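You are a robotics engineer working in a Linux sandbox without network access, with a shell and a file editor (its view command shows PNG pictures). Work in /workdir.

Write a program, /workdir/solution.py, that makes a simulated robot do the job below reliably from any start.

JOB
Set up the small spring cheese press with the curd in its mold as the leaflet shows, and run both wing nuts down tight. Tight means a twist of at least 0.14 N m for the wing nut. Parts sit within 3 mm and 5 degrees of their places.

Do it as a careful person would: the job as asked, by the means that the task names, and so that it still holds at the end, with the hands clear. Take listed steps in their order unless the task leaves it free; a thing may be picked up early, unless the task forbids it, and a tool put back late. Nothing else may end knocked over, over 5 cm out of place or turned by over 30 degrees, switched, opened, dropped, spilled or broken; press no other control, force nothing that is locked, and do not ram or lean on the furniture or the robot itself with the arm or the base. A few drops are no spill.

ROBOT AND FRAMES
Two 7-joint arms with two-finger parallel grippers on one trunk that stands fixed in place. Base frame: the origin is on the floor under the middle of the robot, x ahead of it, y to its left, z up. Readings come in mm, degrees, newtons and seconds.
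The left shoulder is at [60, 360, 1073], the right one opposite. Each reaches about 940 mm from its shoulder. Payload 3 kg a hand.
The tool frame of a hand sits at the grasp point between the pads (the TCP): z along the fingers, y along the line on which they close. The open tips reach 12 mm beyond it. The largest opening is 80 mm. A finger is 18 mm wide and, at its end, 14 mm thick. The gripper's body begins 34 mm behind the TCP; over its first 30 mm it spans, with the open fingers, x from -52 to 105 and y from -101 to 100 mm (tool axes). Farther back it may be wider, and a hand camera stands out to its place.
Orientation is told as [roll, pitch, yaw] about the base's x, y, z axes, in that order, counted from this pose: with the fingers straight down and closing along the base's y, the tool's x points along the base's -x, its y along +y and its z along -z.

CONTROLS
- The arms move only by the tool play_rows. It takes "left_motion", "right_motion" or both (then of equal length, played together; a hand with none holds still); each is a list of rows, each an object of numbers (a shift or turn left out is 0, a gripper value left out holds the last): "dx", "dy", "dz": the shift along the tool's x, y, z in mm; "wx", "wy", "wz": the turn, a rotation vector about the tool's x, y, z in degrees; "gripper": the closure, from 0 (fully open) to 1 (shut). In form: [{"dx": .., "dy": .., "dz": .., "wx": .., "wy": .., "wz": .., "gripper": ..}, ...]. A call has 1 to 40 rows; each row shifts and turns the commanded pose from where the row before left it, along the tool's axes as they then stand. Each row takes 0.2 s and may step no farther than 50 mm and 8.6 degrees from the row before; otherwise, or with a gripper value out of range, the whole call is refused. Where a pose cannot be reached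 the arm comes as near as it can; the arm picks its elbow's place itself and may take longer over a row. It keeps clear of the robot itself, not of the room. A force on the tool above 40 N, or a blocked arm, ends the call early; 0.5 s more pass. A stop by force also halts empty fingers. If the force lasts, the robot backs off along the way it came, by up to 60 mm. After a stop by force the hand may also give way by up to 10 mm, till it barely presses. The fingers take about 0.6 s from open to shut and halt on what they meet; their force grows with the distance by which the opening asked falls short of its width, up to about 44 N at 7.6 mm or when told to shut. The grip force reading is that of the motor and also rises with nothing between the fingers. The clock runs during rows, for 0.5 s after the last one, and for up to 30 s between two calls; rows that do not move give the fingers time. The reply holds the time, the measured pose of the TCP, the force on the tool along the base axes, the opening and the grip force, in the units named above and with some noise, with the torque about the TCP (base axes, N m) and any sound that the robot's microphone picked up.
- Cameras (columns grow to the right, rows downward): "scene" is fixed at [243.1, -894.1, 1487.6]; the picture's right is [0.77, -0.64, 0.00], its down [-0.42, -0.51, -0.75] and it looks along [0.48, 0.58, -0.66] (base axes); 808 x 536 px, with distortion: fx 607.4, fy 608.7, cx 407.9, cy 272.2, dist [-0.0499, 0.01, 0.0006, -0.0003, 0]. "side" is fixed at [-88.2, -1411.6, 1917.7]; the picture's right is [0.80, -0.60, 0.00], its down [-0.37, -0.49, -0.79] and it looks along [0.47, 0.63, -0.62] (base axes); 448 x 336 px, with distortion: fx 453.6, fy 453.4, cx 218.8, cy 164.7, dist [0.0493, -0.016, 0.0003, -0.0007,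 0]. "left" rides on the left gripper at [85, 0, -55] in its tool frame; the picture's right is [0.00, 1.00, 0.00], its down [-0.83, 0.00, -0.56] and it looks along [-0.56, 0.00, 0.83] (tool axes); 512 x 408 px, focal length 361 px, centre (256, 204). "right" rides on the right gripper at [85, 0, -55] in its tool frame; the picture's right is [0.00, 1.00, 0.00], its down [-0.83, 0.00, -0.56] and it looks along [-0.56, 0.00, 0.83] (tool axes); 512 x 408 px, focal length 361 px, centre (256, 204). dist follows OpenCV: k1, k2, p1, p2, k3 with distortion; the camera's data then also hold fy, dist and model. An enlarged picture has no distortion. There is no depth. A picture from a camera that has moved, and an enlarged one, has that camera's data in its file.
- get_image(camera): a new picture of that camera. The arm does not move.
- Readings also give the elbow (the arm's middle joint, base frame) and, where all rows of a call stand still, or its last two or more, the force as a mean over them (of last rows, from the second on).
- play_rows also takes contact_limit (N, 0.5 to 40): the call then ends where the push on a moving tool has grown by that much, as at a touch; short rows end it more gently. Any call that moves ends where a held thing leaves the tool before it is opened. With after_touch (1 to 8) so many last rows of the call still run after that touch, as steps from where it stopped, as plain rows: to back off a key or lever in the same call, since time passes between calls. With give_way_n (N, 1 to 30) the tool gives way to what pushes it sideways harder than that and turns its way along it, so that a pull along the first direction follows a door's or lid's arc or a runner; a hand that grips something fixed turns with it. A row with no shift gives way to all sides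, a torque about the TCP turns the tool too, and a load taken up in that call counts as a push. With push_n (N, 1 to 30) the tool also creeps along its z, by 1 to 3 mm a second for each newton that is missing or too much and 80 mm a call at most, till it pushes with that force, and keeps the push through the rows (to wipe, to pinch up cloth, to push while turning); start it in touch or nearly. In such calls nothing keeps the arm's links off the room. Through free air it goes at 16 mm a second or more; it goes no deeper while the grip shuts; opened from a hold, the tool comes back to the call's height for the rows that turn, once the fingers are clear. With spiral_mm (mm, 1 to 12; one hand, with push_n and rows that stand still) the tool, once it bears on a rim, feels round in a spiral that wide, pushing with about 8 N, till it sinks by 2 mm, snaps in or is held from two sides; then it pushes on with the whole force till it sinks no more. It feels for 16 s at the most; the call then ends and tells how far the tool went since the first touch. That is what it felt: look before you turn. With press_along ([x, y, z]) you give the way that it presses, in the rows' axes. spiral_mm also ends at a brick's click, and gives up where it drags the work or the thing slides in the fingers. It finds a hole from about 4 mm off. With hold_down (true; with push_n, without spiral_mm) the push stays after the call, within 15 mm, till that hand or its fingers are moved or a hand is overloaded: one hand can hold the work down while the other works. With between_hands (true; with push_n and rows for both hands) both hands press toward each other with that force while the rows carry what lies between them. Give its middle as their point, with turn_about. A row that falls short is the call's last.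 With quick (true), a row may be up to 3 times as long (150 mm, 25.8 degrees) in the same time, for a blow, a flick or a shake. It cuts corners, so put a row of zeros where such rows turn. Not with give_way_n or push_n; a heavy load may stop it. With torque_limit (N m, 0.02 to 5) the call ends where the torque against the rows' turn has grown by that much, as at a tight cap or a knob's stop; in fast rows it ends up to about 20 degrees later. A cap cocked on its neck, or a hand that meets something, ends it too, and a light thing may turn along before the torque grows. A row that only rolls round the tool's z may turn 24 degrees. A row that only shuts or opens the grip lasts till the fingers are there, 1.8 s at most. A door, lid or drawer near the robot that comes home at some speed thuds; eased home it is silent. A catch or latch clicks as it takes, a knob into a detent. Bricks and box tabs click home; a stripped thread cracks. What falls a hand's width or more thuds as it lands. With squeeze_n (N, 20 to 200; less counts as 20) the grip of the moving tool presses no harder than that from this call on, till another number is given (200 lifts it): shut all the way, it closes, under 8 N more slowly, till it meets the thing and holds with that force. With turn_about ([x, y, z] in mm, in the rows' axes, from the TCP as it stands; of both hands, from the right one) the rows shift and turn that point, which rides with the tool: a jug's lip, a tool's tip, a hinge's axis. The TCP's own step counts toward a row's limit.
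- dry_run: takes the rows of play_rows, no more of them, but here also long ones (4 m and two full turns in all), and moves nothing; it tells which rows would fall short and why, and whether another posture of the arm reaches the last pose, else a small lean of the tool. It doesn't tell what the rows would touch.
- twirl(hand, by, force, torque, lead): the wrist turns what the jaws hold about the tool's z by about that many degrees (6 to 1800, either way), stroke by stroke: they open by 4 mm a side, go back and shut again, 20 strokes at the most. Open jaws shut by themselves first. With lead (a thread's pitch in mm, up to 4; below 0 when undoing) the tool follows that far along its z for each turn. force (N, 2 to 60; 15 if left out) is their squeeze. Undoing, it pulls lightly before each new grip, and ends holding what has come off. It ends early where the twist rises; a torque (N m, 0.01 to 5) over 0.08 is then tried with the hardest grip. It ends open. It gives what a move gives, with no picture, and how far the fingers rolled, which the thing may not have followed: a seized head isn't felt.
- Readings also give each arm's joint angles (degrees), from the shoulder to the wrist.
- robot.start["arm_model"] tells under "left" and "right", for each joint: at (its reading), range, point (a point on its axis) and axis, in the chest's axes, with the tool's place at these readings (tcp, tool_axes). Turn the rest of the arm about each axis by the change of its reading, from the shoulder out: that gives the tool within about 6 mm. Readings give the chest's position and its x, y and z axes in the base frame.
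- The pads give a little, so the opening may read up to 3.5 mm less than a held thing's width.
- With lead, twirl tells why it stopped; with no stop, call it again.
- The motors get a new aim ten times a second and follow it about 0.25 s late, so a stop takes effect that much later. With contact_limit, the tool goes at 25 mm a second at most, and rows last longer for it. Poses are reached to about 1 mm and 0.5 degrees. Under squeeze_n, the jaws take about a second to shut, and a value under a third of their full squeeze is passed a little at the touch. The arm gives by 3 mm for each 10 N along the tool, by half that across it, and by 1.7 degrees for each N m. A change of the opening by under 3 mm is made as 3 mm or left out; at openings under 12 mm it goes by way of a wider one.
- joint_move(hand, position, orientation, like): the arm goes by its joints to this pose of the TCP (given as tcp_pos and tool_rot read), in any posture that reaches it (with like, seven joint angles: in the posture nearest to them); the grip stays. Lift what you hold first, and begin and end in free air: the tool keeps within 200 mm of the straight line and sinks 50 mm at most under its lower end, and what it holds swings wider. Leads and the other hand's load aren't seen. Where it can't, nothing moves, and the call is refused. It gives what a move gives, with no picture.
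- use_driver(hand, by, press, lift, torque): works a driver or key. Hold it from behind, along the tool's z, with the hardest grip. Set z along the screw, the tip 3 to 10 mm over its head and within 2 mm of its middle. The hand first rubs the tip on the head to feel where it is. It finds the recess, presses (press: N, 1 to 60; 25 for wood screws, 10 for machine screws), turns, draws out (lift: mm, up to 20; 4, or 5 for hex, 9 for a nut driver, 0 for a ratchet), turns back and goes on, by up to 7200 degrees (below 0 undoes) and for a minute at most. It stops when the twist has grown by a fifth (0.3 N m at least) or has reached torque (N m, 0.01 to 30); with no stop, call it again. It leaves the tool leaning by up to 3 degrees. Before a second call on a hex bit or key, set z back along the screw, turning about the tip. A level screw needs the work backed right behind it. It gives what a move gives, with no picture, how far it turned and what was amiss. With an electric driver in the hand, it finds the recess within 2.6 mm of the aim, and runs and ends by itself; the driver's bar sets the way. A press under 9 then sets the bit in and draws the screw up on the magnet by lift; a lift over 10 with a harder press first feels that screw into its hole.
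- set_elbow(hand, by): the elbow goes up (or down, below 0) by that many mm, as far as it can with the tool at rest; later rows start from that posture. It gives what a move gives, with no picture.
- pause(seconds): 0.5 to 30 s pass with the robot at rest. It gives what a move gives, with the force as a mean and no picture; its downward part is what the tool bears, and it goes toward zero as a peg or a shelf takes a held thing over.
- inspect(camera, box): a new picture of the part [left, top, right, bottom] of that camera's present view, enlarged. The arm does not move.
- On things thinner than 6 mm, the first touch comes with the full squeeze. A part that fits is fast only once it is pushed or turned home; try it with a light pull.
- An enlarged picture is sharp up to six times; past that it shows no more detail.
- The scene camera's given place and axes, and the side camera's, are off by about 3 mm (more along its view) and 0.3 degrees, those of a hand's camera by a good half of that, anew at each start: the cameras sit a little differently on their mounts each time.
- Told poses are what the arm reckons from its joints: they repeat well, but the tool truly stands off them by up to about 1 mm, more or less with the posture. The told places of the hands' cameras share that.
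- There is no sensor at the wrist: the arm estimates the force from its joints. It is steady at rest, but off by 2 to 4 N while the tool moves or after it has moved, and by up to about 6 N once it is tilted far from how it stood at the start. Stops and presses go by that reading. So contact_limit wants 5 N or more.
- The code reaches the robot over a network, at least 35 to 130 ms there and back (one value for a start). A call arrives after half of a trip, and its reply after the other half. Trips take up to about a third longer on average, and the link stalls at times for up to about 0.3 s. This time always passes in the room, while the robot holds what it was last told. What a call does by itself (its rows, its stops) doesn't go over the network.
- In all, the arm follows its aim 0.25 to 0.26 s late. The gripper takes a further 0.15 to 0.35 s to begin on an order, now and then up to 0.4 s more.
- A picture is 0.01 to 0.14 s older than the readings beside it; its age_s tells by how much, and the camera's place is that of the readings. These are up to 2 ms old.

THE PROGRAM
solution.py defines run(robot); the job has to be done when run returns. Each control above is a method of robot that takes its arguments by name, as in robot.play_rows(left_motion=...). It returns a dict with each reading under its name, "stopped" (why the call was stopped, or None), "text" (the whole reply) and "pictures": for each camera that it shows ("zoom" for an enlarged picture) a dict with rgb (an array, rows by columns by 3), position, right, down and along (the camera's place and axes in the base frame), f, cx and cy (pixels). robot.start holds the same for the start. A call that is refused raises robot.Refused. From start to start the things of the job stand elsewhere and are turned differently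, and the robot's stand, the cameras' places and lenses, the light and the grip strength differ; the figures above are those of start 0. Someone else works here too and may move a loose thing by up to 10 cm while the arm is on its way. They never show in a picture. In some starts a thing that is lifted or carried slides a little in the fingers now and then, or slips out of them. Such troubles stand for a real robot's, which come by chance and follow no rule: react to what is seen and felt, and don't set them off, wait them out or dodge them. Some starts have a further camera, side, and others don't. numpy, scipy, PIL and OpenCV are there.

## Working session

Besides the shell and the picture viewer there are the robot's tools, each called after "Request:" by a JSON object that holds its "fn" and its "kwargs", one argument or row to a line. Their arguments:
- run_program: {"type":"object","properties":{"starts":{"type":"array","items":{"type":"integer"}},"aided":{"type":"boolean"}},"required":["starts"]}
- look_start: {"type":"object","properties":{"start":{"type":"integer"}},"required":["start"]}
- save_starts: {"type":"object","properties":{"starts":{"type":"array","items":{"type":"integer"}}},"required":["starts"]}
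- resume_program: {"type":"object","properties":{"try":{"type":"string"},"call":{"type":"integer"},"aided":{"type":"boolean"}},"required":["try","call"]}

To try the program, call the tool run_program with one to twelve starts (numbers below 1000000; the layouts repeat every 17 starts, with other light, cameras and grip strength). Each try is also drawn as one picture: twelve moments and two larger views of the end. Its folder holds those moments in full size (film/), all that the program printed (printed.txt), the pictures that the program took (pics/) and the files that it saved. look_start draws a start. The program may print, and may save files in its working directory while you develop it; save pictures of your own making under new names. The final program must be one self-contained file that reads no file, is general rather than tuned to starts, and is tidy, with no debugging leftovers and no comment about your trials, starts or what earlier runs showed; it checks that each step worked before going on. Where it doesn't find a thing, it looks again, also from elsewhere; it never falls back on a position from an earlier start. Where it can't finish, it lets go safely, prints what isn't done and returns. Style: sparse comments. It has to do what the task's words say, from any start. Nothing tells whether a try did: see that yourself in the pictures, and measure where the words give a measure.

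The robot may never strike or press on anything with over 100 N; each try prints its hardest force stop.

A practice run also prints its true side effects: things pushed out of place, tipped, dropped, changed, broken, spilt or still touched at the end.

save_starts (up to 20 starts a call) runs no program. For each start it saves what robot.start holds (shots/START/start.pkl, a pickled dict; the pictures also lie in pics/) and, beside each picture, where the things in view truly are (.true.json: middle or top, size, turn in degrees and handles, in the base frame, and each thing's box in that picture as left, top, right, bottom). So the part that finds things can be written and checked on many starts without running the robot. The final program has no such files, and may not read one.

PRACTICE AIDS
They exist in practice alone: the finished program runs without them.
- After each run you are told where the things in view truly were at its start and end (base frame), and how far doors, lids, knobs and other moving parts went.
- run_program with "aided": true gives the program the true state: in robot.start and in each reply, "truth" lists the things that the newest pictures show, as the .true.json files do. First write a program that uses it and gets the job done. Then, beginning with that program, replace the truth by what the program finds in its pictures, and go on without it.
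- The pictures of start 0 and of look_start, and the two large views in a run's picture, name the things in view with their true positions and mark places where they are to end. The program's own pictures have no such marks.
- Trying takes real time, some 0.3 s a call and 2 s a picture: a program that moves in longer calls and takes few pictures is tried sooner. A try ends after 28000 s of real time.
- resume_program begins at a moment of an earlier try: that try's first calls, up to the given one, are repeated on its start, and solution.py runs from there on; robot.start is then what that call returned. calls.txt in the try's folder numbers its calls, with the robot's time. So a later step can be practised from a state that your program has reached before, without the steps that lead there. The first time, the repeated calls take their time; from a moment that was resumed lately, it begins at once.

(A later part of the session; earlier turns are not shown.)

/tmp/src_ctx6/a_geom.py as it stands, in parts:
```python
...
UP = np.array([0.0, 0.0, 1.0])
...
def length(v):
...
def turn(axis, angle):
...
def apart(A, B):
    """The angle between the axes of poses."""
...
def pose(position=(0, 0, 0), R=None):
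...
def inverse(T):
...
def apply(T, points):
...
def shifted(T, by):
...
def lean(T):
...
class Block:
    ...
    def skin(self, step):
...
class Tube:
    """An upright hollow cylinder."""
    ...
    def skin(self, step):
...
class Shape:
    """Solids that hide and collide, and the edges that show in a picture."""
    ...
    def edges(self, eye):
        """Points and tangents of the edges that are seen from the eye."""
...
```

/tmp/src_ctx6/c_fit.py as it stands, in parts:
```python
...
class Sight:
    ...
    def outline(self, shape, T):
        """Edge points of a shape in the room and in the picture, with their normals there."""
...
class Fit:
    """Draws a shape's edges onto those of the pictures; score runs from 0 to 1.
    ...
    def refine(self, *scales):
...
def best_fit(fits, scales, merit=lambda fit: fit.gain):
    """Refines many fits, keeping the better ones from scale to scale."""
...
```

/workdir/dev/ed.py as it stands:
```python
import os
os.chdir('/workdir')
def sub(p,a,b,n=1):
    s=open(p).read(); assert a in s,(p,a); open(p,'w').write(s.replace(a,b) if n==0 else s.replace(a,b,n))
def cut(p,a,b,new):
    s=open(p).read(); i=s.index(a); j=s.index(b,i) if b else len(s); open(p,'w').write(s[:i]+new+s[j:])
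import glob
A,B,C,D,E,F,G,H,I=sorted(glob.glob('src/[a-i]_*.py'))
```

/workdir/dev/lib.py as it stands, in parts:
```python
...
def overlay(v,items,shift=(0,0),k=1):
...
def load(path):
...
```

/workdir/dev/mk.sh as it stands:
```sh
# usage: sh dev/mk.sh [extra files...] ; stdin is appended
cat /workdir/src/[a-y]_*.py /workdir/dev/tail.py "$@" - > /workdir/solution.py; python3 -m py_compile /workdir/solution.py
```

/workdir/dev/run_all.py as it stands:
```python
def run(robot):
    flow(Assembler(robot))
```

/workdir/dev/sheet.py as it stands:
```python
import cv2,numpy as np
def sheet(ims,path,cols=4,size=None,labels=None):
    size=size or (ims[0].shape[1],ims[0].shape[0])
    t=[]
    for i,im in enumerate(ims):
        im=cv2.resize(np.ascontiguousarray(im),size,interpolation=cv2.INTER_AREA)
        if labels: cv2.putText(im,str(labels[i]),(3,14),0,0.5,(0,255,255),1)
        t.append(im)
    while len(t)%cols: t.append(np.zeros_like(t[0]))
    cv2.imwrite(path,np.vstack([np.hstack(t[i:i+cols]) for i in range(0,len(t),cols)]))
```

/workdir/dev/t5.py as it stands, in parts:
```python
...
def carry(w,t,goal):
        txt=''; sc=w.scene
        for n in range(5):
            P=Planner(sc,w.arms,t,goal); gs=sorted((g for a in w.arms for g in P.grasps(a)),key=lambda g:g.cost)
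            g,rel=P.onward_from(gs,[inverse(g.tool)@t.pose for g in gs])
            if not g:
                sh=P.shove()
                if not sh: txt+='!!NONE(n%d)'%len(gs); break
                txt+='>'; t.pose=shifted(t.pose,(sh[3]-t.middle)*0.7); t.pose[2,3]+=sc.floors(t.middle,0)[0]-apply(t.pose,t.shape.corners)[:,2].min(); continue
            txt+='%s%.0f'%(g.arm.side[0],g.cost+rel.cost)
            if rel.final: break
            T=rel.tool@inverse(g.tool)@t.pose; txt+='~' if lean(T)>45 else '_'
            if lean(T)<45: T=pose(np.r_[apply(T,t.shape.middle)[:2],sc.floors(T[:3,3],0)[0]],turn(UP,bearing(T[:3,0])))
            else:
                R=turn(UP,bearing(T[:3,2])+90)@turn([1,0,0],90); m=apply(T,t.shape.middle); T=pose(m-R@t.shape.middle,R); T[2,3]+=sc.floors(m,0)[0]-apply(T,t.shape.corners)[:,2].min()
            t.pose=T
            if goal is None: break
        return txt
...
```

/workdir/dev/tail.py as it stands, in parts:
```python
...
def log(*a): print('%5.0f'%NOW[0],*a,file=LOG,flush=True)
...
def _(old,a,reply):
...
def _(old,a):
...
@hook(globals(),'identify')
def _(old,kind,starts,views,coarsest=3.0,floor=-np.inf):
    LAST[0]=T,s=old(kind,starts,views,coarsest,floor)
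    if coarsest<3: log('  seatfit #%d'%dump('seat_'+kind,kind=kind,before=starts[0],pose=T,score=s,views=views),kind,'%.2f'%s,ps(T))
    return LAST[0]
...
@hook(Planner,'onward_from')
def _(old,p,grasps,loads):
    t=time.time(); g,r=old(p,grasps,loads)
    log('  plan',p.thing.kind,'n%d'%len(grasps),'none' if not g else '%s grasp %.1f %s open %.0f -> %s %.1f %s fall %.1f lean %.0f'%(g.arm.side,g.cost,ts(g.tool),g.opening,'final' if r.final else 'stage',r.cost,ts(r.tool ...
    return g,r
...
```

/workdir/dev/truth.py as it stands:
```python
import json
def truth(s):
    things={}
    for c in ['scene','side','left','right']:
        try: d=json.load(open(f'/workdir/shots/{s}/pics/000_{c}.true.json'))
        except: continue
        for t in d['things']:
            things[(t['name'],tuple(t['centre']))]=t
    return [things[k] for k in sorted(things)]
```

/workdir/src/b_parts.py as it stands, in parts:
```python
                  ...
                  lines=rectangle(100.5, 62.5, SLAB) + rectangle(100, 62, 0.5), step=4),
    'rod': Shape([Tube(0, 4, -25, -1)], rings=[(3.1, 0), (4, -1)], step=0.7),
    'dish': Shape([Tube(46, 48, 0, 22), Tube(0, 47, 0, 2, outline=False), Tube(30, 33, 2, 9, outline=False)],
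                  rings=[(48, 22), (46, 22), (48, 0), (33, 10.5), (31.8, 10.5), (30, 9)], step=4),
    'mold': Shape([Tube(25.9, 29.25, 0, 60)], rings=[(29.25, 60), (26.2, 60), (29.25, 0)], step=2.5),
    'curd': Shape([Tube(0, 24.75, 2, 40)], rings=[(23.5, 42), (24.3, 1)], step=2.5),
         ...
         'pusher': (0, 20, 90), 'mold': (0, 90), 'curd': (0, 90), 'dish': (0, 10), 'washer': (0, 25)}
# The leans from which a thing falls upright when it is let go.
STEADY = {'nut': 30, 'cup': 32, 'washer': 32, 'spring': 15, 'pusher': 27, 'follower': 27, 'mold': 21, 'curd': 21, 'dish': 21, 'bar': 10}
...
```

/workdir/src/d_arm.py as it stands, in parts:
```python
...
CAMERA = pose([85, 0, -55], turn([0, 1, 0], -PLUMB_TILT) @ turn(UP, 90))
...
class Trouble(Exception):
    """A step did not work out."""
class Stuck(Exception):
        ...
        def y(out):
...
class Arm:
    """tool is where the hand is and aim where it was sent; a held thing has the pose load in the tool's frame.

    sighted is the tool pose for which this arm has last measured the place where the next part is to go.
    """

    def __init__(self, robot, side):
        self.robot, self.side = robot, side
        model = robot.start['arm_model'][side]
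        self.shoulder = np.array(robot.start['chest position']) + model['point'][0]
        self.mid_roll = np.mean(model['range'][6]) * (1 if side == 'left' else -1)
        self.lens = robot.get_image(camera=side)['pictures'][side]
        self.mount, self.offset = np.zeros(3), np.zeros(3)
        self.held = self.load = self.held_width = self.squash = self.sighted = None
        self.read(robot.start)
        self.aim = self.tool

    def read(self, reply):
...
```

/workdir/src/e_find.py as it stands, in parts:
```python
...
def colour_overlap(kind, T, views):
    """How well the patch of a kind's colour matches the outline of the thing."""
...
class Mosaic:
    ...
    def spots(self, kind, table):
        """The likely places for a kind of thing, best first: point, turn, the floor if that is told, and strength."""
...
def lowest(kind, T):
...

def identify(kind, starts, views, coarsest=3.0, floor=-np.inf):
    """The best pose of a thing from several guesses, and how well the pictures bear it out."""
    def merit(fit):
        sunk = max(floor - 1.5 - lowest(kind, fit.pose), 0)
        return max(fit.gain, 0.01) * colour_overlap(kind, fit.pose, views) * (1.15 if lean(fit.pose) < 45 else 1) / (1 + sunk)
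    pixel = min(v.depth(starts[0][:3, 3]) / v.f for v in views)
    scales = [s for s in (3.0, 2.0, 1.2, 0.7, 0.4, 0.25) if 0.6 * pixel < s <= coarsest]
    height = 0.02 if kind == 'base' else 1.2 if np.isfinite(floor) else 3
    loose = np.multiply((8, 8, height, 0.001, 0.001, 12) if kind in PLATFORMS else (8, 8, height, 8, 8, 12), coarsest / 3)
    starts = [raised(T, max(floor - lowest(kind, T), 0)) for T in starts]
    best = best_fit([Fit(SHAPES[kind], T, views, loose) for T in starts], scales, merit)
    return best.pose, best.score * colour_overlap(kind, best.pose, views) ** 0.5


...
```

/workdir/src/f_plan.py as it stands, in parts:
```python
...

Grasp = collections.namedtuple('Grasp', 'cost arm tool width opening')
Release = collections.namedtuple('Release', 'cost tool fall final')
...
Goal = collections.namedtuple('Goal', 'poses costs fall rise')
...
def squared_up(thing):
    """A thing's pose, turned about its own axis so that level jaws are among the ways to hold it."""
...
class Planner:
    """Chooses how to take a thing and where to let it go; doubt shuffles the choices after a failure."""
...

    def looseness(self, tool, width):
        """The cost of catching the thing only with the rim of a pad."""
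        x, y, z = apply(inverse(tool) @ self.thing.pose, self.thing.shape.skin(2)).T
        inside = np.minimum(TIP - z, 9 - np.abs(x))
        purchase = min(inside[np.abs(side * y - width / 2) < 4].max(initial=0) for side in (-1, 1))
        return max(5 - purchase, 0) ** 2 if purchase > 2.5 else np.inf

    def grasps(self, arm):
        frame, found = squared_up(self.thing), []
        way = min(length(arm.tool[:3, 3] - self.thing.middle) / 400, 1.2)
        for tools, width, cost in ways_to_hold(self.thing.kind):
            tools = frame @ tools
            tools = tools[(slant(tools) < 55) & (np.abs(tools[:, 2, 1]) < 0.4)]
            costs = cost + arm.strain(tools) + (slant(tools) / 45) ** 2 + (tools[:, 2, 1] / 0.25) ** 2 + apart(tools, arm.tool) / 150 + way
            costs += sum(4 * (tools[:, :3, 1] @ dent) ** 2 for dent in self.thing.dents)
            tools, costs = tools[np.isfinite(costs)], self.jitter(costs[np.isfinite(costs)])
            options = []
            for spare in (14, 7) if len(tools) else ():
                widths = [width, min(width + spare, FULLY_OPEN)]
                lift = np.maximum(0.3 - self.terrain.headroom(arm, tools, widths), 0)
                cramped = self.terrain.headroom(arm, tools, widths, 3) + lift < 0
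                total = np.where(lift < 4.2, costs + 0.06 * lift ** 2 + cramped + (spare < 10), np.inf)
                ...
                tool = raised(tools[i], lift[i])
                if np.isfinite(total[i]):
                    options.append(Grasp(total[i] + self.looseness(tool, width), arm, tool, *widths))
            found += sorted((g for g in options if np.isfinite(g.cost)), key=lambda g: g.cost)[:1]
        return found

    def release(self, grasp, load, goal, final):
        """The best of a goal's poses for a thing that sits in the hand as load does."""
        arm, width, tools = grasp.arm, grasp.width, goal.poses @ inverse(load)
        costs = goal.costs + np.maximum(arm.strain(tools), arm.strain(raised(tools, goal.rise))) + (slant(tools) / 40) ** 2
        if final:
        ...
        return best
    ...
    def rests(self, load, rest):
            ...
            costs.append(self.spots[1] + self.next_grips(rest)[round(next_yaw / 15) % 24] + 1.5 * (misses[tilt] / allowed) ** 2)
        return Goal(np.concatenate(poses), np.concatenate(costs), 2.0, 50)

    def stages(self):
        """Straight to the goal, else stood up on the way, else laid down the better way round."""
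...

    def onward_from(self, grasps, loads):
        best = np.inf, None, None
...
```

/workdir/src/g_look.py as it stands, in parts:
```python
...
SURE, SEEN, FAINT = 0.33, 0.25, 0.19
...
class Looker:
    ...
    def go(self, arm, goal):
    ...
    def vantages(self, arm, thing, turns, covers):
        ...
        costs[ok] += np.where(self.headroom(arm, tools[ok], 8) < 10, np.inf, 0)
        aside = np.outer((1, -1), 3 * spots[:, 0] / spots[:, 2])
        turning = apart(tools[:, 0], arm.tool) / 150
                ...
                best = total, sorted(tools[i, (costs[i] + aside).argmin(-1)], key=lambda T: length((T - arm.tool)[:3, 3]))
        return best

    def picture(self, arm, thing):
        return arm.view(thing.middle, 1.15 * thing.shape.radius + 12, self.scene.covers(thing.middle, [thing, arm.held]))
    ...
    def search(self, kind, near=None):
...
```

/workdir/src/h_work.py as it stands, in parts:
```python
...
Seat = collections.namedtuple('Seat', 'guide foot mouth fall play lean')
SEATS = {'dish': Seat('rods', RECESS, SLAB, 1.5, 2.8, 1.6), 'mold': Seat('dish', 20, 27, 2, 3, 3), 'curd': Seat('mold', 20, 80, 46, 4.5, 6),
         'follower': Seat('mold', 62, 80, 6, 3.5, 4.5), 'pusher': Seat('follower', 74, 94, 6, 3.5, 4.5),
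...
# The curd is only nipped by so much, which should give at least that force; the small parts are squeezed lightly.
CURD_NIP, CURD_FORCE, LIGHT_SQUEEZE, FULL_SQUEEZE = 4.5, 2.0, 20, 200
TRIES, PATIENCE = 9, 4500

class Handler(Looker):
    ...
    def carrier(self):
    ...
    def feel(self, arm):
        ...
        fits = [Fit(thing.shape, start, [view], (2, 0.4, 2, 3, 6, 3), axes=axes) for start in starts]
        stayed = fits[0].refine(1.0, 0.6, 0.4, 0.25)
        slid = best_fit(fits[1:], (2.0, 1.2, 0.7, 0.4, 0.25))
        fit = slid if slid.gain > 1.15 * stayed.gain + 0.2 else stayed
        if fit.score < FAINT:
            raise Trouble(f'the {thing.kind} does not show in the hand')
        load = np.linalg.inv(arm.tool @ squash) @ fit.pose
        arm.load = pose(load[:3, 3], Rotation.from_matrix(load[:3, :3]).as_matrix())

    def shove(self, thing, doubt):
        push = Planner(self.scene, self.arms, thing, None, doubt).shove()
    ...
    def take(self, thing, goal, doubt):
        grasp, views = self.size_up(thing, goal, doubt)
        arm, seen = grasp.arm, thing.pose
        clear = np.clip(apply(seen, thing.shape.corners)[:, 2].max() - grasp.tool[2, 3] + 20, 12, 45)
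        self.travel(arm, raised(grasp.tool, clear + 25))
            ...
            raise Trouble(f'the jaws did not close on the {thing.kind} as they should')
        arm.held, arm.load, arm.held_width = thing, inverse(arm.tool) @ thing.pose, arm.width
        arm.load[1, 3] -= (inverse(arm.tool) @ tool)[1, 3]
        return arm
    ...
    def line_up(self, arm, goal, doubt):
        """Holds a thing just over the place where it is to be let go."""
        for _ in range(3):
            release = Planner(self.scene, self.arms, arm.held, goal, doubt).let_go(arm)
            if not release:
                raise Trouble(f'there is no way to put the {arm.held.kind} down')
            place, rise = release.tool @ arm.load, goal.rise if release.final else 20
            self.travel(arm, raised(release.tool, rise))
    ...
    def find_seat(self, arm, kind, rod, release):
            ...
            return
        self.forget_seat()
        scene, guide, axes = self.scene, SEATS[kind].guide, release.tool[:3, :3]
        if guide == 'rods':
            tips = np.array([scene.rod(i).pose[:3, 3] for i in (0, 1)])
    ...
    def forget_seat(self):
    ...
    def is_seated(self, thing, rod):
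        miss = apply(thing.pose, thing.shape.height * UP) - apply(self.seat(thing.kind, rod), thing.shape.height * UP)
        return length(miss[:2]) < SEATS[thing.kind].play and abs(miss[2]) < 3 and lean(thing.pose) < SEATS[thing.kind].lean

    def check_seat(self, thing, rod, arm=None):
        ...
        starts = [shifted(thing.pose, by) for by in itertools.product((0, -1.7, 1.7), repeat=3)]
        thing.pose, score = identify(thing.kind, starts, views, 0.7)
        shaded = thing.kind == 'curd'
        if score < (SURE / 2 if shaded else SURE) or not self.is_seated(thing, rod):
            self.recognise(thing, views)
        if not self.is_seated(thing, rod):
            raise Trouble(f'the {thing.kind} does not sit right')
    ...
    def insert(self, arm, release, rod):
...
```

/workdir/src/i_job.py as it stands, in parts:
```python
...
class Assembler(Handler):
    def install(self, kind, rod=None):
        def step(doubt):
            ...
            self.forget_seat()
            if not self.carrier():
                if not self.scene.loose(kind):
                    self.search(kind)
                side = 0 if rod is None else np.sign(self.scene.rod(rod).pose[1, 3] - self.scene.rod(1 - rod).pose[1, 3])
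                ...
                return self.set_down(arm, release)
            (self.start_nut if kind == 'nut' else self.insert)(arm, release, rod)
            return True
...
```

```bash
cd /workdir && python3 - <<'EOF'
import re,glob,numpy as np,collections
st=collections.defaultdict(list)
for f in sorted(glob.glob('runs/02[568]*/log.txt')):
    last=None
    for l in open(f):
        m=re.search(r'grip ([\d.]+) (\w) \[(.*?)\] y(-?\d+) s([\d.]+) err \[(.*?)\] F \[(.*?)\]',l)
        if m: last=m
        m=re.search(r'seated True (\w+) \[(.*?)\]',l)
        if m and last and m[1]!='nut':
            e=np.array(m[2].split(),float); a=np.radians(float(last[4])); x=-np.array([np.cos(a),np.sin(a)]); y=np.array([-np.sin(a),np.cos(a)])
            st[m[1]].append((e[:2]@x,e[:2]@y,e[0],e[1],e[2]))
            if m[1]=='dish': print(f[5:-8],last[2],'yaw',last[4],'s',last[5],'base',e,'tool %.1f %.1f'%st['dish'][-1][:2],'at',last[3],'F',last[7])
for k,v in st.items(): print(k,len(v),'tool xy, base xyz',np.mean(v,0).round(1),np.std(v,0).round(1))
EOF
```

```text
026_start0 r yaw 127 s 1.5 base [ 0.89 -0.32  0.  ] tool 0.8 -0.5 at  761.2 -132.4  786.9 F -0.8, 0.5, 1.8
026_start1 l yaw -172 s 2.4 base [1.68 0.54 0.15] tool 1.7 -0.3 at 669.5 -54.5 784.9 F -1.2, -1.3, 0.5
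026_start3 r yaw 139 s 1.6 base [ 1.38 -0.36  0.15] tool 1.3 -0.6 at  746.  -142.4  785.4 F -0.1, -0.1, 1.0
026_start4 l yaw -171 s 5.9 base [ 1.12  0.89 -0.07] tool 1.2 -0.7 at  696.6 -121.8  784.5 F 1.7, 1.1, 0.7
026_start6 r yaw -178 s 2.6 base [1.78 0.43 0.18] tool 1.8 -0.4 at  712.3 -124.8  786.7 F -0.3, 1.3, 1.5
026_start8 r yaw 128 s 2.7 base [ 1.34 -1.01  0.05] tool 1.6 -0.4 at  743.3 -157.6  786.9 F 0.3, -1.2, 0.0
028_start43 r yaw -17 s 2.6 base [-2.06  0.23 -0.08] tool 2.0 -0.4 at  696.2 -225.3  787.2 F 0.7, -2.8, 1.0
028_start44 r yaw -17 s 1.4 base [-1.96  0.08 -0.19] tool 1.9 -0.5 at  686.7 -216.8  787.2 F 0.8, -0.2, 1.0
028_start45 l yaw -16 s 7.1 base [-2.1   1.58  0.28] tool 2.5 0.9 at 740.9 -94.  787.7 F -0.3, -0.1, -0.4
dish 9 tool xy, base xyz [ 1.7 -0.3  0.2  0.2  0.1] [0.5 0.5 1.6 0.7 0.1]
mold 9 tool xy, base xyz [ 0.   0.1  0.   0.1 -0.1] [0.2 0.3 0.2 0.3 0.3]
curd 7 tool xy, base xyz [ 0.6 -0.9  0.5 -0.8 -1.5] [1.7 1.9 2.2 1.5 0.6]
follower 7 tool xy, base xyz [ 0.3 -0.  -0.4  0.5  0. ] [0.4 0.5 0.3 0.3 0.5]
pusher 7 tool xy, base xyz [ 0.   0.1  0.2  0.4 -0.2] [0.7 0.5 0.7 0.4 0.5]
bar 7 tool xy, base xyz [-0.2  0.3  0.5  0.2 -0. ] [0.5 0.7 0.5 0.6 0.6]
cup 14 tool xy, base xyz [ 0.2  0.1 -0.   0.2 -0.3] [0.5 0.4 0.4 0.5 0.5]
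spring 12 tool xy, base xyz [0.1 0.1 0.2 0.2 0.7] [1.2 0.4 1.2 0.6 0.9]
washer 10 tool xy, base xyz [-0.4 -0.1  0.4  0.2  1.1] [0.5 0.3 0.5 0.3 0.4]
```

```bash
cd /workdir && cat > /tmp/t13.py <<'EOF'
import sys; sys.path.insert(0,'/workdir/dev')
from lib import *
sol=[Tube(46.3, 48.3, 0, 22), Tube(0, 47, 0, 2, outline=False), Tube(30.3, 34, 2, 9, outline=False)]
sh=Shape(sol,rings=[(48.4,22),(46.4,22),(48.3,0),(34,11),(32.4,11),(30.3,9)],step=4)
for f in sorted(glob.glob('runs/02[68]*/d/*_conf_dish.pkl'))[::2]:
    d=load(f); v=d['views'][-1]; axes=(v.camera@inverse(CAMERA))[:3,:3]
    T=Fit(sh,d['pose'],d['views'],(3,3,3,4,4,4)).refine(1.2,.7,.4,.25).pose
    fit=best_fit([Fit(sh,shifted(T,axes@(x,0,z)),[v],(2,.4,2,3,6,3),axes=axes) for x in (-3,0,3) for z in (-3,0,3)],(2,1.2,.7,.4,.25))
    print(f[5:-14],'multi',(axes.T@(T-d['pose'])[:3,3]).round(1),'z %.1f'%T[2,3],'single',(axes.T@(apply(fit.pose,[0,0,17])-apply(T,[0,0,17]))).round(1),'%.3f'%fit.moved[6])
ims=[]
for f in ['runs/026_start6/d/024_feel_dish.pkl','runs/028_start44/d/036_feel_dish.pkl']:
    d=load(f); v=d['views'][0]; ims.append(overlay(v,[(sh,d['before'])],k=2)[:,:900])
cv2.imwrite('/tmp/show.png',np.hstack(ims))
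EOF
python3 /tmp/t13.py
```

```text
026_start0/d/023 multi [ 0.5 -0.1 -0.7] z 756.1 single [-0.6 -0.1  0.6] 0.006
026_start1/d/018 multi [-0.2  0.  -0. ] z 756.5 single [ 0.2  0.1 -0.2] -0.002
026_start3/d/018 multi [-0.2 -0.   0.1] z 745.7 single [ 0.  -0.  -0.2] 0.001
026_start6/d/018 multi [ 0.1 -0.  -0.5] z 756.2 single [ 0.2  0.  -0.2] 0.000
026_start8/d/026 multi [ 1.  -0.8 -1.3] z 752.4 single [ 1.1 -0.4 -2.4] 0.012
026_start8/d/033 multi [-0.1 -0.  -0.2] z 745.7 single [-0.   0.  -0.2] -0.000
028_start43/d/027 multi [-0.1 -0.  -0.2] z 746.3 single [-0.4 -0.1  0.1] 0.004
028_start44/d/035 multi [ 0.1 -0.  -0.5] z 745.8 single [ 0.2  0.1 -0.1] -0.003
```

View /tmp/show.png

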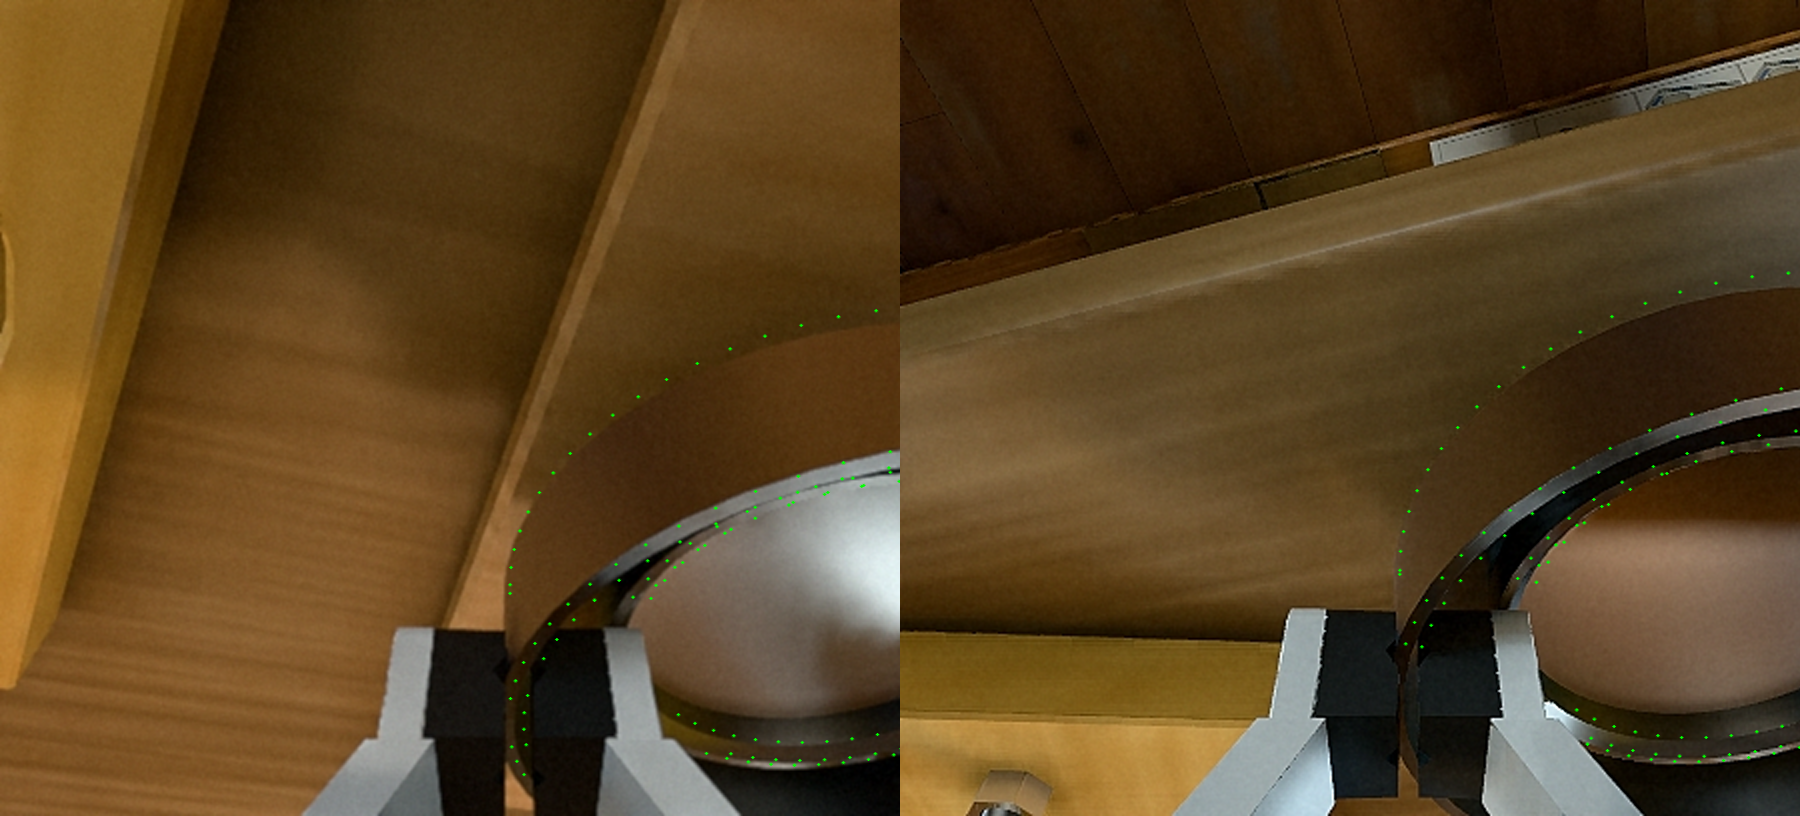

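```bash
cd /workdir && for r in 026_start0 026_start3 026_start6 026_start8 028_start43 028_start44; do grep -h -A40 "== dish" runs/$r/log.txt | grep "feel.*dish\|grip [0-9.]* . \|recognise.*dish\|lowered" | sed -n '1,12p' | grep -B4 -A1 "grip \(9\|1[01]\)\.[0-9] " | cut -c1-150; echo; done
```

```text
  234     grip 0.0 l [803.7 108.4 780.5] y-60 s8.0 err [ 0.8  0.7 -1. ] F [-1.1, 0.1, 0.9] M -0.01 w 2.7 37.5 q [9, 64, 13, 63, -9, 47, -40] 
  236   feel #14 dish 0.43 (gain 2.5 / 2.8) shift [-1.58 -0.36  2.48] turn [ 0.3 -1.4 -0. ] w 2.7
  243   feel #15 dish 0.45 (gain 3.1 / 3.0) shift [ 0.49  0.01 -0.28] turn [-0.4  0.1  0.1] w 2.7
  250     lowered True 0.6 over the level F [-1.7 -1.4 -0.5]
  251     grip 11.7 l [554.1   4.  773.1] y-120 s4.2 err [-0.2  0.6 -0. ] F [-1.8, -1.1, 0.2] M 0.11 w 11.7 0.1 q [15, 39, 19, 112, -15, 31, -75] 
  261   recognise #16 dish 0.55 [594.  -16.9 744.7] y-59 l0.1 mid [594.  -16.9 755.7] moved [ 0.1  3.3 -2.4]
```

```bash
cd /workdir && for r in 026_start0 026_start6 026_start8 028_start43 028_start44; do grep -h "feel.*dish\|grip [0-9.]* . \|recognise.*dish\|lowered" runs/$r/log.txt | awk '/feel.*dish/{f=1} f&&/grip/{g=$0} f&&/recognise/{print g; print; exit}' | cut -c1-130; done; grep -h "grip 0.0" runs/028*/log.txt | awk '{print $(NF-9), $(NF-8), $(NF-10)}' | sort -n | head -8 | tr '\n' ';'
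```

```text
  404     grip 12.1 l [ 606.5 -241.2  780.2] y165 s36.2 err [ 0.7  0.5 -0.3] F [1.1, -1.9, 1.3] M -0.33 w 12.2 0.1 q [39, 63, 13, 
  411   recognise #26 dish 0.53 [ 592.5 -285.9  743.2] y-0 l0.6 mid [ 592.5 -286.   754.2] moved [-1.5  0.1 -8.6]
  302     grip 12.9 l [702.5  40.9 783.5] y-150 s4.4 err [ 0.   1.  -0.4] F [-2.7, -0.4, 1.1] M 0.14 w 12.9 0.0 q [26, 51, 0, 85, 
  309   recognise #21 dish 0.62 [725.3   2.  755.8] y120 l0.3 mid [725.3   1.9 766.8] moved [-0.1  1.3 -0.6]
  441     grip 12.9 l [634.7 -43.8 779.7] y60 s35.4 err [ 0.2  0.6 -0.2] F [4.7, 1.2, 2.2] M -0.3 w 12.9 0.0 q [18, 53, 12, 85, 34
  448   recognise #31 dish 0.57 [596.1 -20.  743.6] y-0 l0.3 mid [596.1 -19.9 754.6] moved [ 1.5  0.2 -7.2]
  313     grip 12.6 l [555.3 -23.8 777.5] y60 s35.4 err [ 0.4  0.2 -0.2] F [1.4, 1.8, 0.3] M 0.04 w 12.5 0.1 q [22, 42, 9, 105, 45
  320   recognise #23 dish 0.52 [596.1 -45.8 743.8] y0 l0.3 mid [596.1 -45.7 754.8] moved [ 0.4  1.  -6.9]
  512     grip 12.5 l [584.3  36.6 770.2] y-165 s1.1 err [ 0.1  0.1 -0.4] F [0.6, -0.4, 0.0] M 0.11 w 12.9 0.0 q [25, 38, 6, 111, 
  519   recognise #31 dish 0.46 [595.3  -7.8 744.7] y-30 l0.5 mid [595.4  -7.8 755.7] moved [-0.5  1.  -1.5]
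0.0 16.2 w;0.0 22.6 w;0.0 23.4 w;2.3 30.2 w;3.4 20.9 w;3.6 20.5 w;3.6 32.1 w;3.9 30.4 w;
```

```bash
cd /workdir && cat > /tmp/e6.py <<'EOF'
exec(open('/workdir/dev/ed.py').read())
sub(B,"'rod': Shape([Tube(0, 4, -25, -1)], rings=[(3.1, 0), (4, -1)], step=0.7),","'rod': Shape([Tube(0, 4, -29.5, -1)], rings=[(3.1, 0), (4, -1), (4, -29.5)], step=0.7),")
cut(B,"    'dish': Shape(","    'mold': Shape(","""    'dish': Shape([Tube(46.3, 48.3, 0, 22), Tube(0, 47, 0, 4, outline=False), Tube(30.3, 34, 4, 9, outline=False)],
                  rings=[(48.4, 22), (46.4, 22), (48.3, 0), (34, 11), (32.4, 11), (30.3, 9)], step=4),
""")
sub(B,"""# The leans from which""","""REVERSIBLE = ('spring', 'curd')
# The leans from which""")
# identify without colour
cut(E,"def identify(","    pixel = min(",'''def identify(kind, starts, views, coarsest=3.0, floor=-np.inf, shaded=False):
    """The best pose of a thing from several guesses, and how well the pictures bear it out."""
    def overlap(fit):
        return 1.0 if shaded else colour_overlap(kind, fit.pose, views)

    def merit(fit):
        sunk = max(floor - 1.5 - lowest(kind, fit.pose), 0)
        return max(fit.gain, 0.01) * overlap(fit) * (1.15 if lean(fit.pose) < 45 else 1) / (1 + sunk)
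''')
sub(E,"best.score * colour_overlap(kind, best.pose, views) ** 0.5","best.score * overlap(best) ** 0.5")
sub(H,"""        thing.pose, score = identify(thing.kind, starts, views, 0.7)
        shaded = thing.kind == 'curd'
        if score < (SURE / 2 if shaded else SURE) or not self.is_seated(thing, rod):
""","""        shaded = thing.kind == 'curd'
        thing.pose, score = identify(thing.kind, starts, views, 0.7, shaded=shaded)
        if score < (FAINT if shaded else SURE) or not self.is_seated(thing, rod):
""")
sub(H,"'curd': Seat('mold', 20, 80, 46, 4.5, 6),","'curd': Seat('mold', 20, 80, 46, 5.5, 6),")
sub(H,"abs(miss[2]) < 3 and","abs(miss[2]) < (4.5 if thing.kind in ('curd', 'spring') else 3) and")
sub(H,"= 4.5, 2.0, 20, 200","= 5.2, 1.7, 20, 200")
# vantages in pairs
cut(G,"        aside = np.outer(","        return best\n\n    def picture",'''        rays = spots[:, :2] / spots[:, 2:]
        parallax = np.linalg.norm(rays[:, None] - rays, axis=-1)
        pairing = 18 * np.maximum(0.3 - parallax, 0) - 3 * parallax
        turning = apart(tools[:, 0], arm.tool) / 150
        best = np.inf, []
        for i in np.argsort((costs[:, None] + costs[..., None] + pairing).min((1, 2)) + turning)[:3]:
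            for j in np.flatnonzero(np.isfinite(costs[i])):
                sight = arm.sight(tools[i, j], covers)
                whole = thing.shape.edges(apply(inverse(thing.pose), sight.eye))[0]
                costs[i, j] += 5 * (1 - len(sight.outline(thing.shape, thing.pose)[0]) / len(whole)) ** 1.5
            totals = costs[i, :, None] + costs[i] + pairing + turning[i]
            if totals.min() < best[0]:
                pair = tools[i, list(np.unravel_index(totals.argmin(), totals.shape))]
                best = totals.min(), sorted(pair, key=lambda T: length((T - arm.tool)[:3, 3]))
''')
# grasps carry their load; reversible things
sub(F,"'cost arm tool width opening')","'cost arm tool load width opening')")
sub(F,"""    def looseness(self, tool, width):
        \"\"\"The cost of catching the thing only with the rim of a pad.\"\"\"
        x, y, z = apply(inverse(tool) @ self.thing.pose, self.thing.shape.skin(2)).T
""","""    def looseness(self, load, width):
        \"\"\"The cost of catching the thing only with the rim of a pad.\"\"\"
        x, y, z = apply(load, self.thing.shape.skin(2)).T
""")
sub(F,"""    def grasps(self, arm):
        frame, found = squared_up(self.thing), []
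""","""    def grasps(self, arm, reverse=False):
        flip = pose(self.thing.shape.height * UP, turn([1, 0, 0], 180)) if reverse else pose()
        frame, found = squared_up(self.thing) @ flip, []
""")
sub(F,"""                if np.isfinite(total[i]):
                    options.append(Grasp(total[i] + self.looseness(tool, width), arm, tool, *widths))
""","""                load = inverse(tool) @ self.thing.pose @ flip
                if np.isfinite(total[i]):
                    options.append(Grasp(total[i] + self.looseness(load, width), arm, tool, load, *widths))
""")
sub(F,"""    def release(self, grasp, load, goal, final):
        \"\"\"The best of a goal's poses for a thing that sits in the hand as load does.\"\"\"
        arm, width, tools = grasp.arm, grasp.width, goal.poses @ inverse(load)
""","""    def release(self, grasp, goal, final):
        \"\"\"The best of a goal's poses for a thing that is held so.\"\"\"
        arm, width, tools = grasp.arm, grasp.width, goal.poses @ inverse(grasp.load)
""")
cut(F,"    def onward_from(","    def shove(",'''    def onward_from(self, grasps):
        best = np.inf, None, None
        for (toll, goal), grasp in itertools.product(self.stages(), grasps):
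            if toll + grasp.cost < best[0]:
                release = self.release(grasp, goal(grasp.load), toll == 0)
                if toll + grasp.cost + release.cost < best[0]:
                    best = toll + grasp.cost + release.cost, grasp, release
        return best[1:]

    def plan(self):
        ends = (False, True) if self.thing.kind in REVERSIBLE and lean(self.thing.pose) > 45 else (False,)
        return self.onward_from(sorted((g for arm in self.arms for end in ends for g in self.grasps(arm, end)), key=lambda g: g.cost))

    def let_go(self, arm):
        return self.onward_from([Grasp(0, arm, arm.tool, arm.load, arm.width, 0)])[1]

''')
sub(F,"return Goal(np.concatenate(poses), np.concatenate(costs), 2.0, 50)","return Goal(np.concatenate(poses), np.concatenate(costs), 6.0 if rest else 2.0 + self.doubt, 50)")
sub(H,"""        arm, seen = grasp.arm, thing.pose
""","""        arm, seen = grasp.arm, grasp.tool @ grasp.load
        thing.pose = seen
""")
sub(H,"""        arm.held, arm.load, arm.held_width = thing, inverse(arm.tool) @ thing.pose, arm.width
""","""        arm.held, arm.load, arm.held_width, arm.source = thing, inverse(arm.tool) @ thing.pose, arm.width, tool
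""")
sub(D,"self.held = self.load = self.held_width = self.squash = self.sighted = None","self.held = self.load = self.held_width = self.squash = self.source = self.sighted = None")
sub(D,"""    sighted is the tool pose for which this arm has last measured the place where the next part is to go.
""","""    source is the tool pose in which it was taken, sighted the one for which its seat has been measured.
""")
sub(H,"""            release = Planner(self.scene, self.arms, arm.held, goal, doubt).let_go(arm)
            if not release:
                raise Trouble(f'there is no way to put the {arm.held.kind} down')
""","""            release = Planner(self.scene, self.arms, arm.held, goal, doubt).let_go(arm) or Release(0, arm.source, 0.5, False)
""")
sub(H,'''        """Holds a thing just over the place where it is to be let go."""''','''        """Holds a thing just over the place where it is to be let go; if there is none, where it came from."""''')
# slides go down
cut(H,"        stayed = fits[0].refine","        if fit.score < FAINT",'''        height = apply(T, thing.shape.middle)[2]

        def merit(fit):
            return fit.gain - 0.15 * max(apply(fit.pose, thing.shape.middle)[2] - height - 2, 0) ** 2
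        stayed = fits[0].refine(1.0, 0.6, 0.4, 0.25)
        slid = best_fit(fits[1:], (2.0, 1.2, 0.7, 0.4, 0.25), merit)
        fit = slid if merit(slid) > 1.15 * merit(stayed) + 0.2 else stayed
''')
sub(H,"""        arm.load = pose(load[:3, 3], Rotation""","""        arm.load = pose(load[:3, 3] + (thing.kind == 'dish') * DISH_SETBACK, Rotation""")
sub(H,"TRIES, PATIENCE =","# Pinched by its wall, the dish looks farther from the camera than it ends up when it is let go.\nDISH_SETBACK = np.array([1.6, 0, -0.8])\nTRIES, PATIENCE =")
sub(I,"""            self.forget_seat()
            if not self.carrier():
""","""            if not self.carrier():
                self.forget_seat()
""")
sub(I,"""            (self.start_nut if kind""","""            self.forget_seat()
            (self.start_nut if kind""")
T='dev/tail.py'
sub(T,"""def _(old,kind,starts,views,coarsest=3.0,floor=-np.inf):
    LAST[0]=T,s=old(kind,starts,views,coarsest,floor)""","""def _(old,kind,starts,views,coarsest=3.0,**k):
    LAST[0]=T,s=old(kind,starts,views,coarsest,**k)""")
sub(T,"""def _(old,p,grasps,loads):
    t=time.time(); g,r=old(p,grasps,loads)""","""def _(old,p,grasps):
    t=time.time(); g,r=old(p,grasps)""")
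sub(T,"lean(r.tool@loads[[x is g for x in grasps].index(True)])","lean(r.tool@g.load)")
sub('dev/t5.py',"""gs=sorted((g for a in w.arms for g in P.grasps(a)),key=lambda g:g.cost)
            g,rel=P.onward_from(gs,[inverse(g.tool)@t.pose for g in gs])""","""gs=[]; g,rel=P.plan()""")
sub('dev/t5.py',"T=rel.tool@inverse(g.tool)@t.pose;","T=rel.tool@g.load;")
EOF
python3 /tmp/e6.py; sh dev/mk.sh < dev/run_all.py; sed -n '/def size_up/,/def pick_up/p' src/h_work.py; (timeout 400 python3 dev/t5.py 1 6 13 > /tmp/a.txt 2>&1 & timeout 400 python3 dev/t5.py 14 16 3 > /tmp/b.txt 2>&1; wait); cat /tmp/a.txt /tmp/b.txt | cut -c1-200
```

```text
    def size_up(self, thing, goal, doubt):
        """Looks at a thing from where the hand will come, until the way to take it is settled."""
        grasp = Planner(self.scene, self.arms, thing, goal(), doubt).plan()[0]
        for looks in range(6):
            views = self.examine(thing, grasp.arm, grasp.tool[:3, :3]) if grasp else self.examine(thing)
            self.recognise(thing, views)
            before, grasp = grasp, Planner(self.scene, self.arms, thing, goal(), doubt).plan()[0]
            if not grasp:
                self.shove(thing, doubt)
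            elif before and grasp.arm is before.arm and (looks or apart(grasp.tool, before.tool) < 20):
                return grasp, views
        raise Trouble(f'no hand can take the {thing.kind} where it lies')

    def close_on(self, thing, grasp):
        """Shuts the jaws and tells whether they have the thing; the curd holds badly where it has been dented."""
        arm = grasp.arm
        if thing.kind != 'curd':
            arm.grip(0, squeeze_n=LIGHT_SQUEEZE if thing.shape.radius < 25 else FULL_SQUEEZE)
            arm.squash = 1.0
            return -min(4.5, grasp.width / 2) < arm.width - grasp.width < 2.5
        arm.grip(grasp.width - CURD_NIP - min(len(thing.dents), 2), squeeze_n=FULL_SQUEEZE)
        arm.rest(1.0)
        arm.squash = min((arm.width + 1) / grasp.width, 1.0)
        if arm.squeeze < CURD_FORCE:
            thing.dents.append(arm.tool[:3, 1])
        return arm.squeeze >= CURD_FORCE or len(thing.dents) > 2

    def take(self, thing, goal, doubt):
        grasp, views = self.size_up(thing, goal, doubt)
        arm, seen = grasp.arm, grasp.tool @ grasp.load
        thing.pose = seen
        clear = np.clip(apply(seen, thing.shape.corners)[:, 2].max() - grasp.tool[2, 3] + 20, 12, 45)
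        self.travel(arm, raised(grasp.tool, clear + 25))
        if thing.kind != 'base':
            self.confirm(thing, views + [self.picture(arm, thing)])
        tool = shifted(grasp.tool, thing.middle - apply(seen, thing.shape.middle))
        arm.grip(grasp.opening)
        arm.settle(raised(tool, clear))
        if not arm.lower(tool[2, 3]) and arm.tool[2, 3] > tool[2, 3] + 2.5:
            raise Trouble(f'the fingers met something on the way to the {thing.kind}')
        if not self.close_on(thing, grasp):
            arm.grip(grasp.opening)
            raise Trouble(f'the jaws did not close on the {thing.kind} as they should')
        arm.held, arm.load, arm.held_width, arm.source = thing, inverse(arm.tool) @ thing.pose, arm.width, tool
        arm.load[1, 3] -= (inverse(arm.tool) @ tool)[1, 3]
        return arm

    def pick_up(self, thing, goal, doubt):
1 [ 683.  -101.8  745. ] y-7 (nut:l4~) (nut:r6_) nut:>r6_r2
6 [ 710.7 -169.3  745. ] y-14 (nut:r3~) (nut:r4_) spr:l5~r6 nut:r4~r5_r2
13 [ 673.9 -197.5  745. ] y2 (nut:r7_) pus:r6_r1 nut:r4~r5_r2 nut:l3_r2
14 [ 684.1 -101.1  745. ] y-8 (nut:r5~) (nut:r5_)
16 [ 709.3 -125.9  745. ] y19 (nut:>l4_) nut:r3~r5_r2
3 [ 715.9 -178.3  745. ] y-40 (nut:r4~) (nut:r5_) dis:l4_r1 pus:r7_r1 nut:r3_l2 nut:r4~r5_r2
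```

```bash
cd /workdir && ls && wc -l solution.py src/*.py && cat dev/mk.sh && python3 -c "import ast;ast.parse(open('solution.py').read())" && ls runs | tail -20
```

```text
__pycache__
data
dev
pics
runs
shots
solution.py
src
start0
  2149 solution.py
   243 src/a_geom.py
    88 src/b_parts.py
   159 src/c_fit.py
   243 src/d_arm.py
   294 src/e_find.py
   285 src/f_plan.py
   204 src/g_look.py
   276 src/h_work.py
   196 src/i_job.py
  4137 total
# usage: sh dev/mk.sh [extra files...] ; stdin is appended
cat /workdir/src/[a-y]_*.py /workdir/dev/tail.py "$@" - > /workdir/solution.py; python3 -m py_compile /workdir/solution.py
023_start2
024_start2
025_start2
026_start0
026_start1
026_start3
026_start4
026_start5
026_start6
026_start7
026_start8
027_start19
027_start2
027_start20
027_start3
027_start6
027_start8
028_start43
028_start44
028_start45
```

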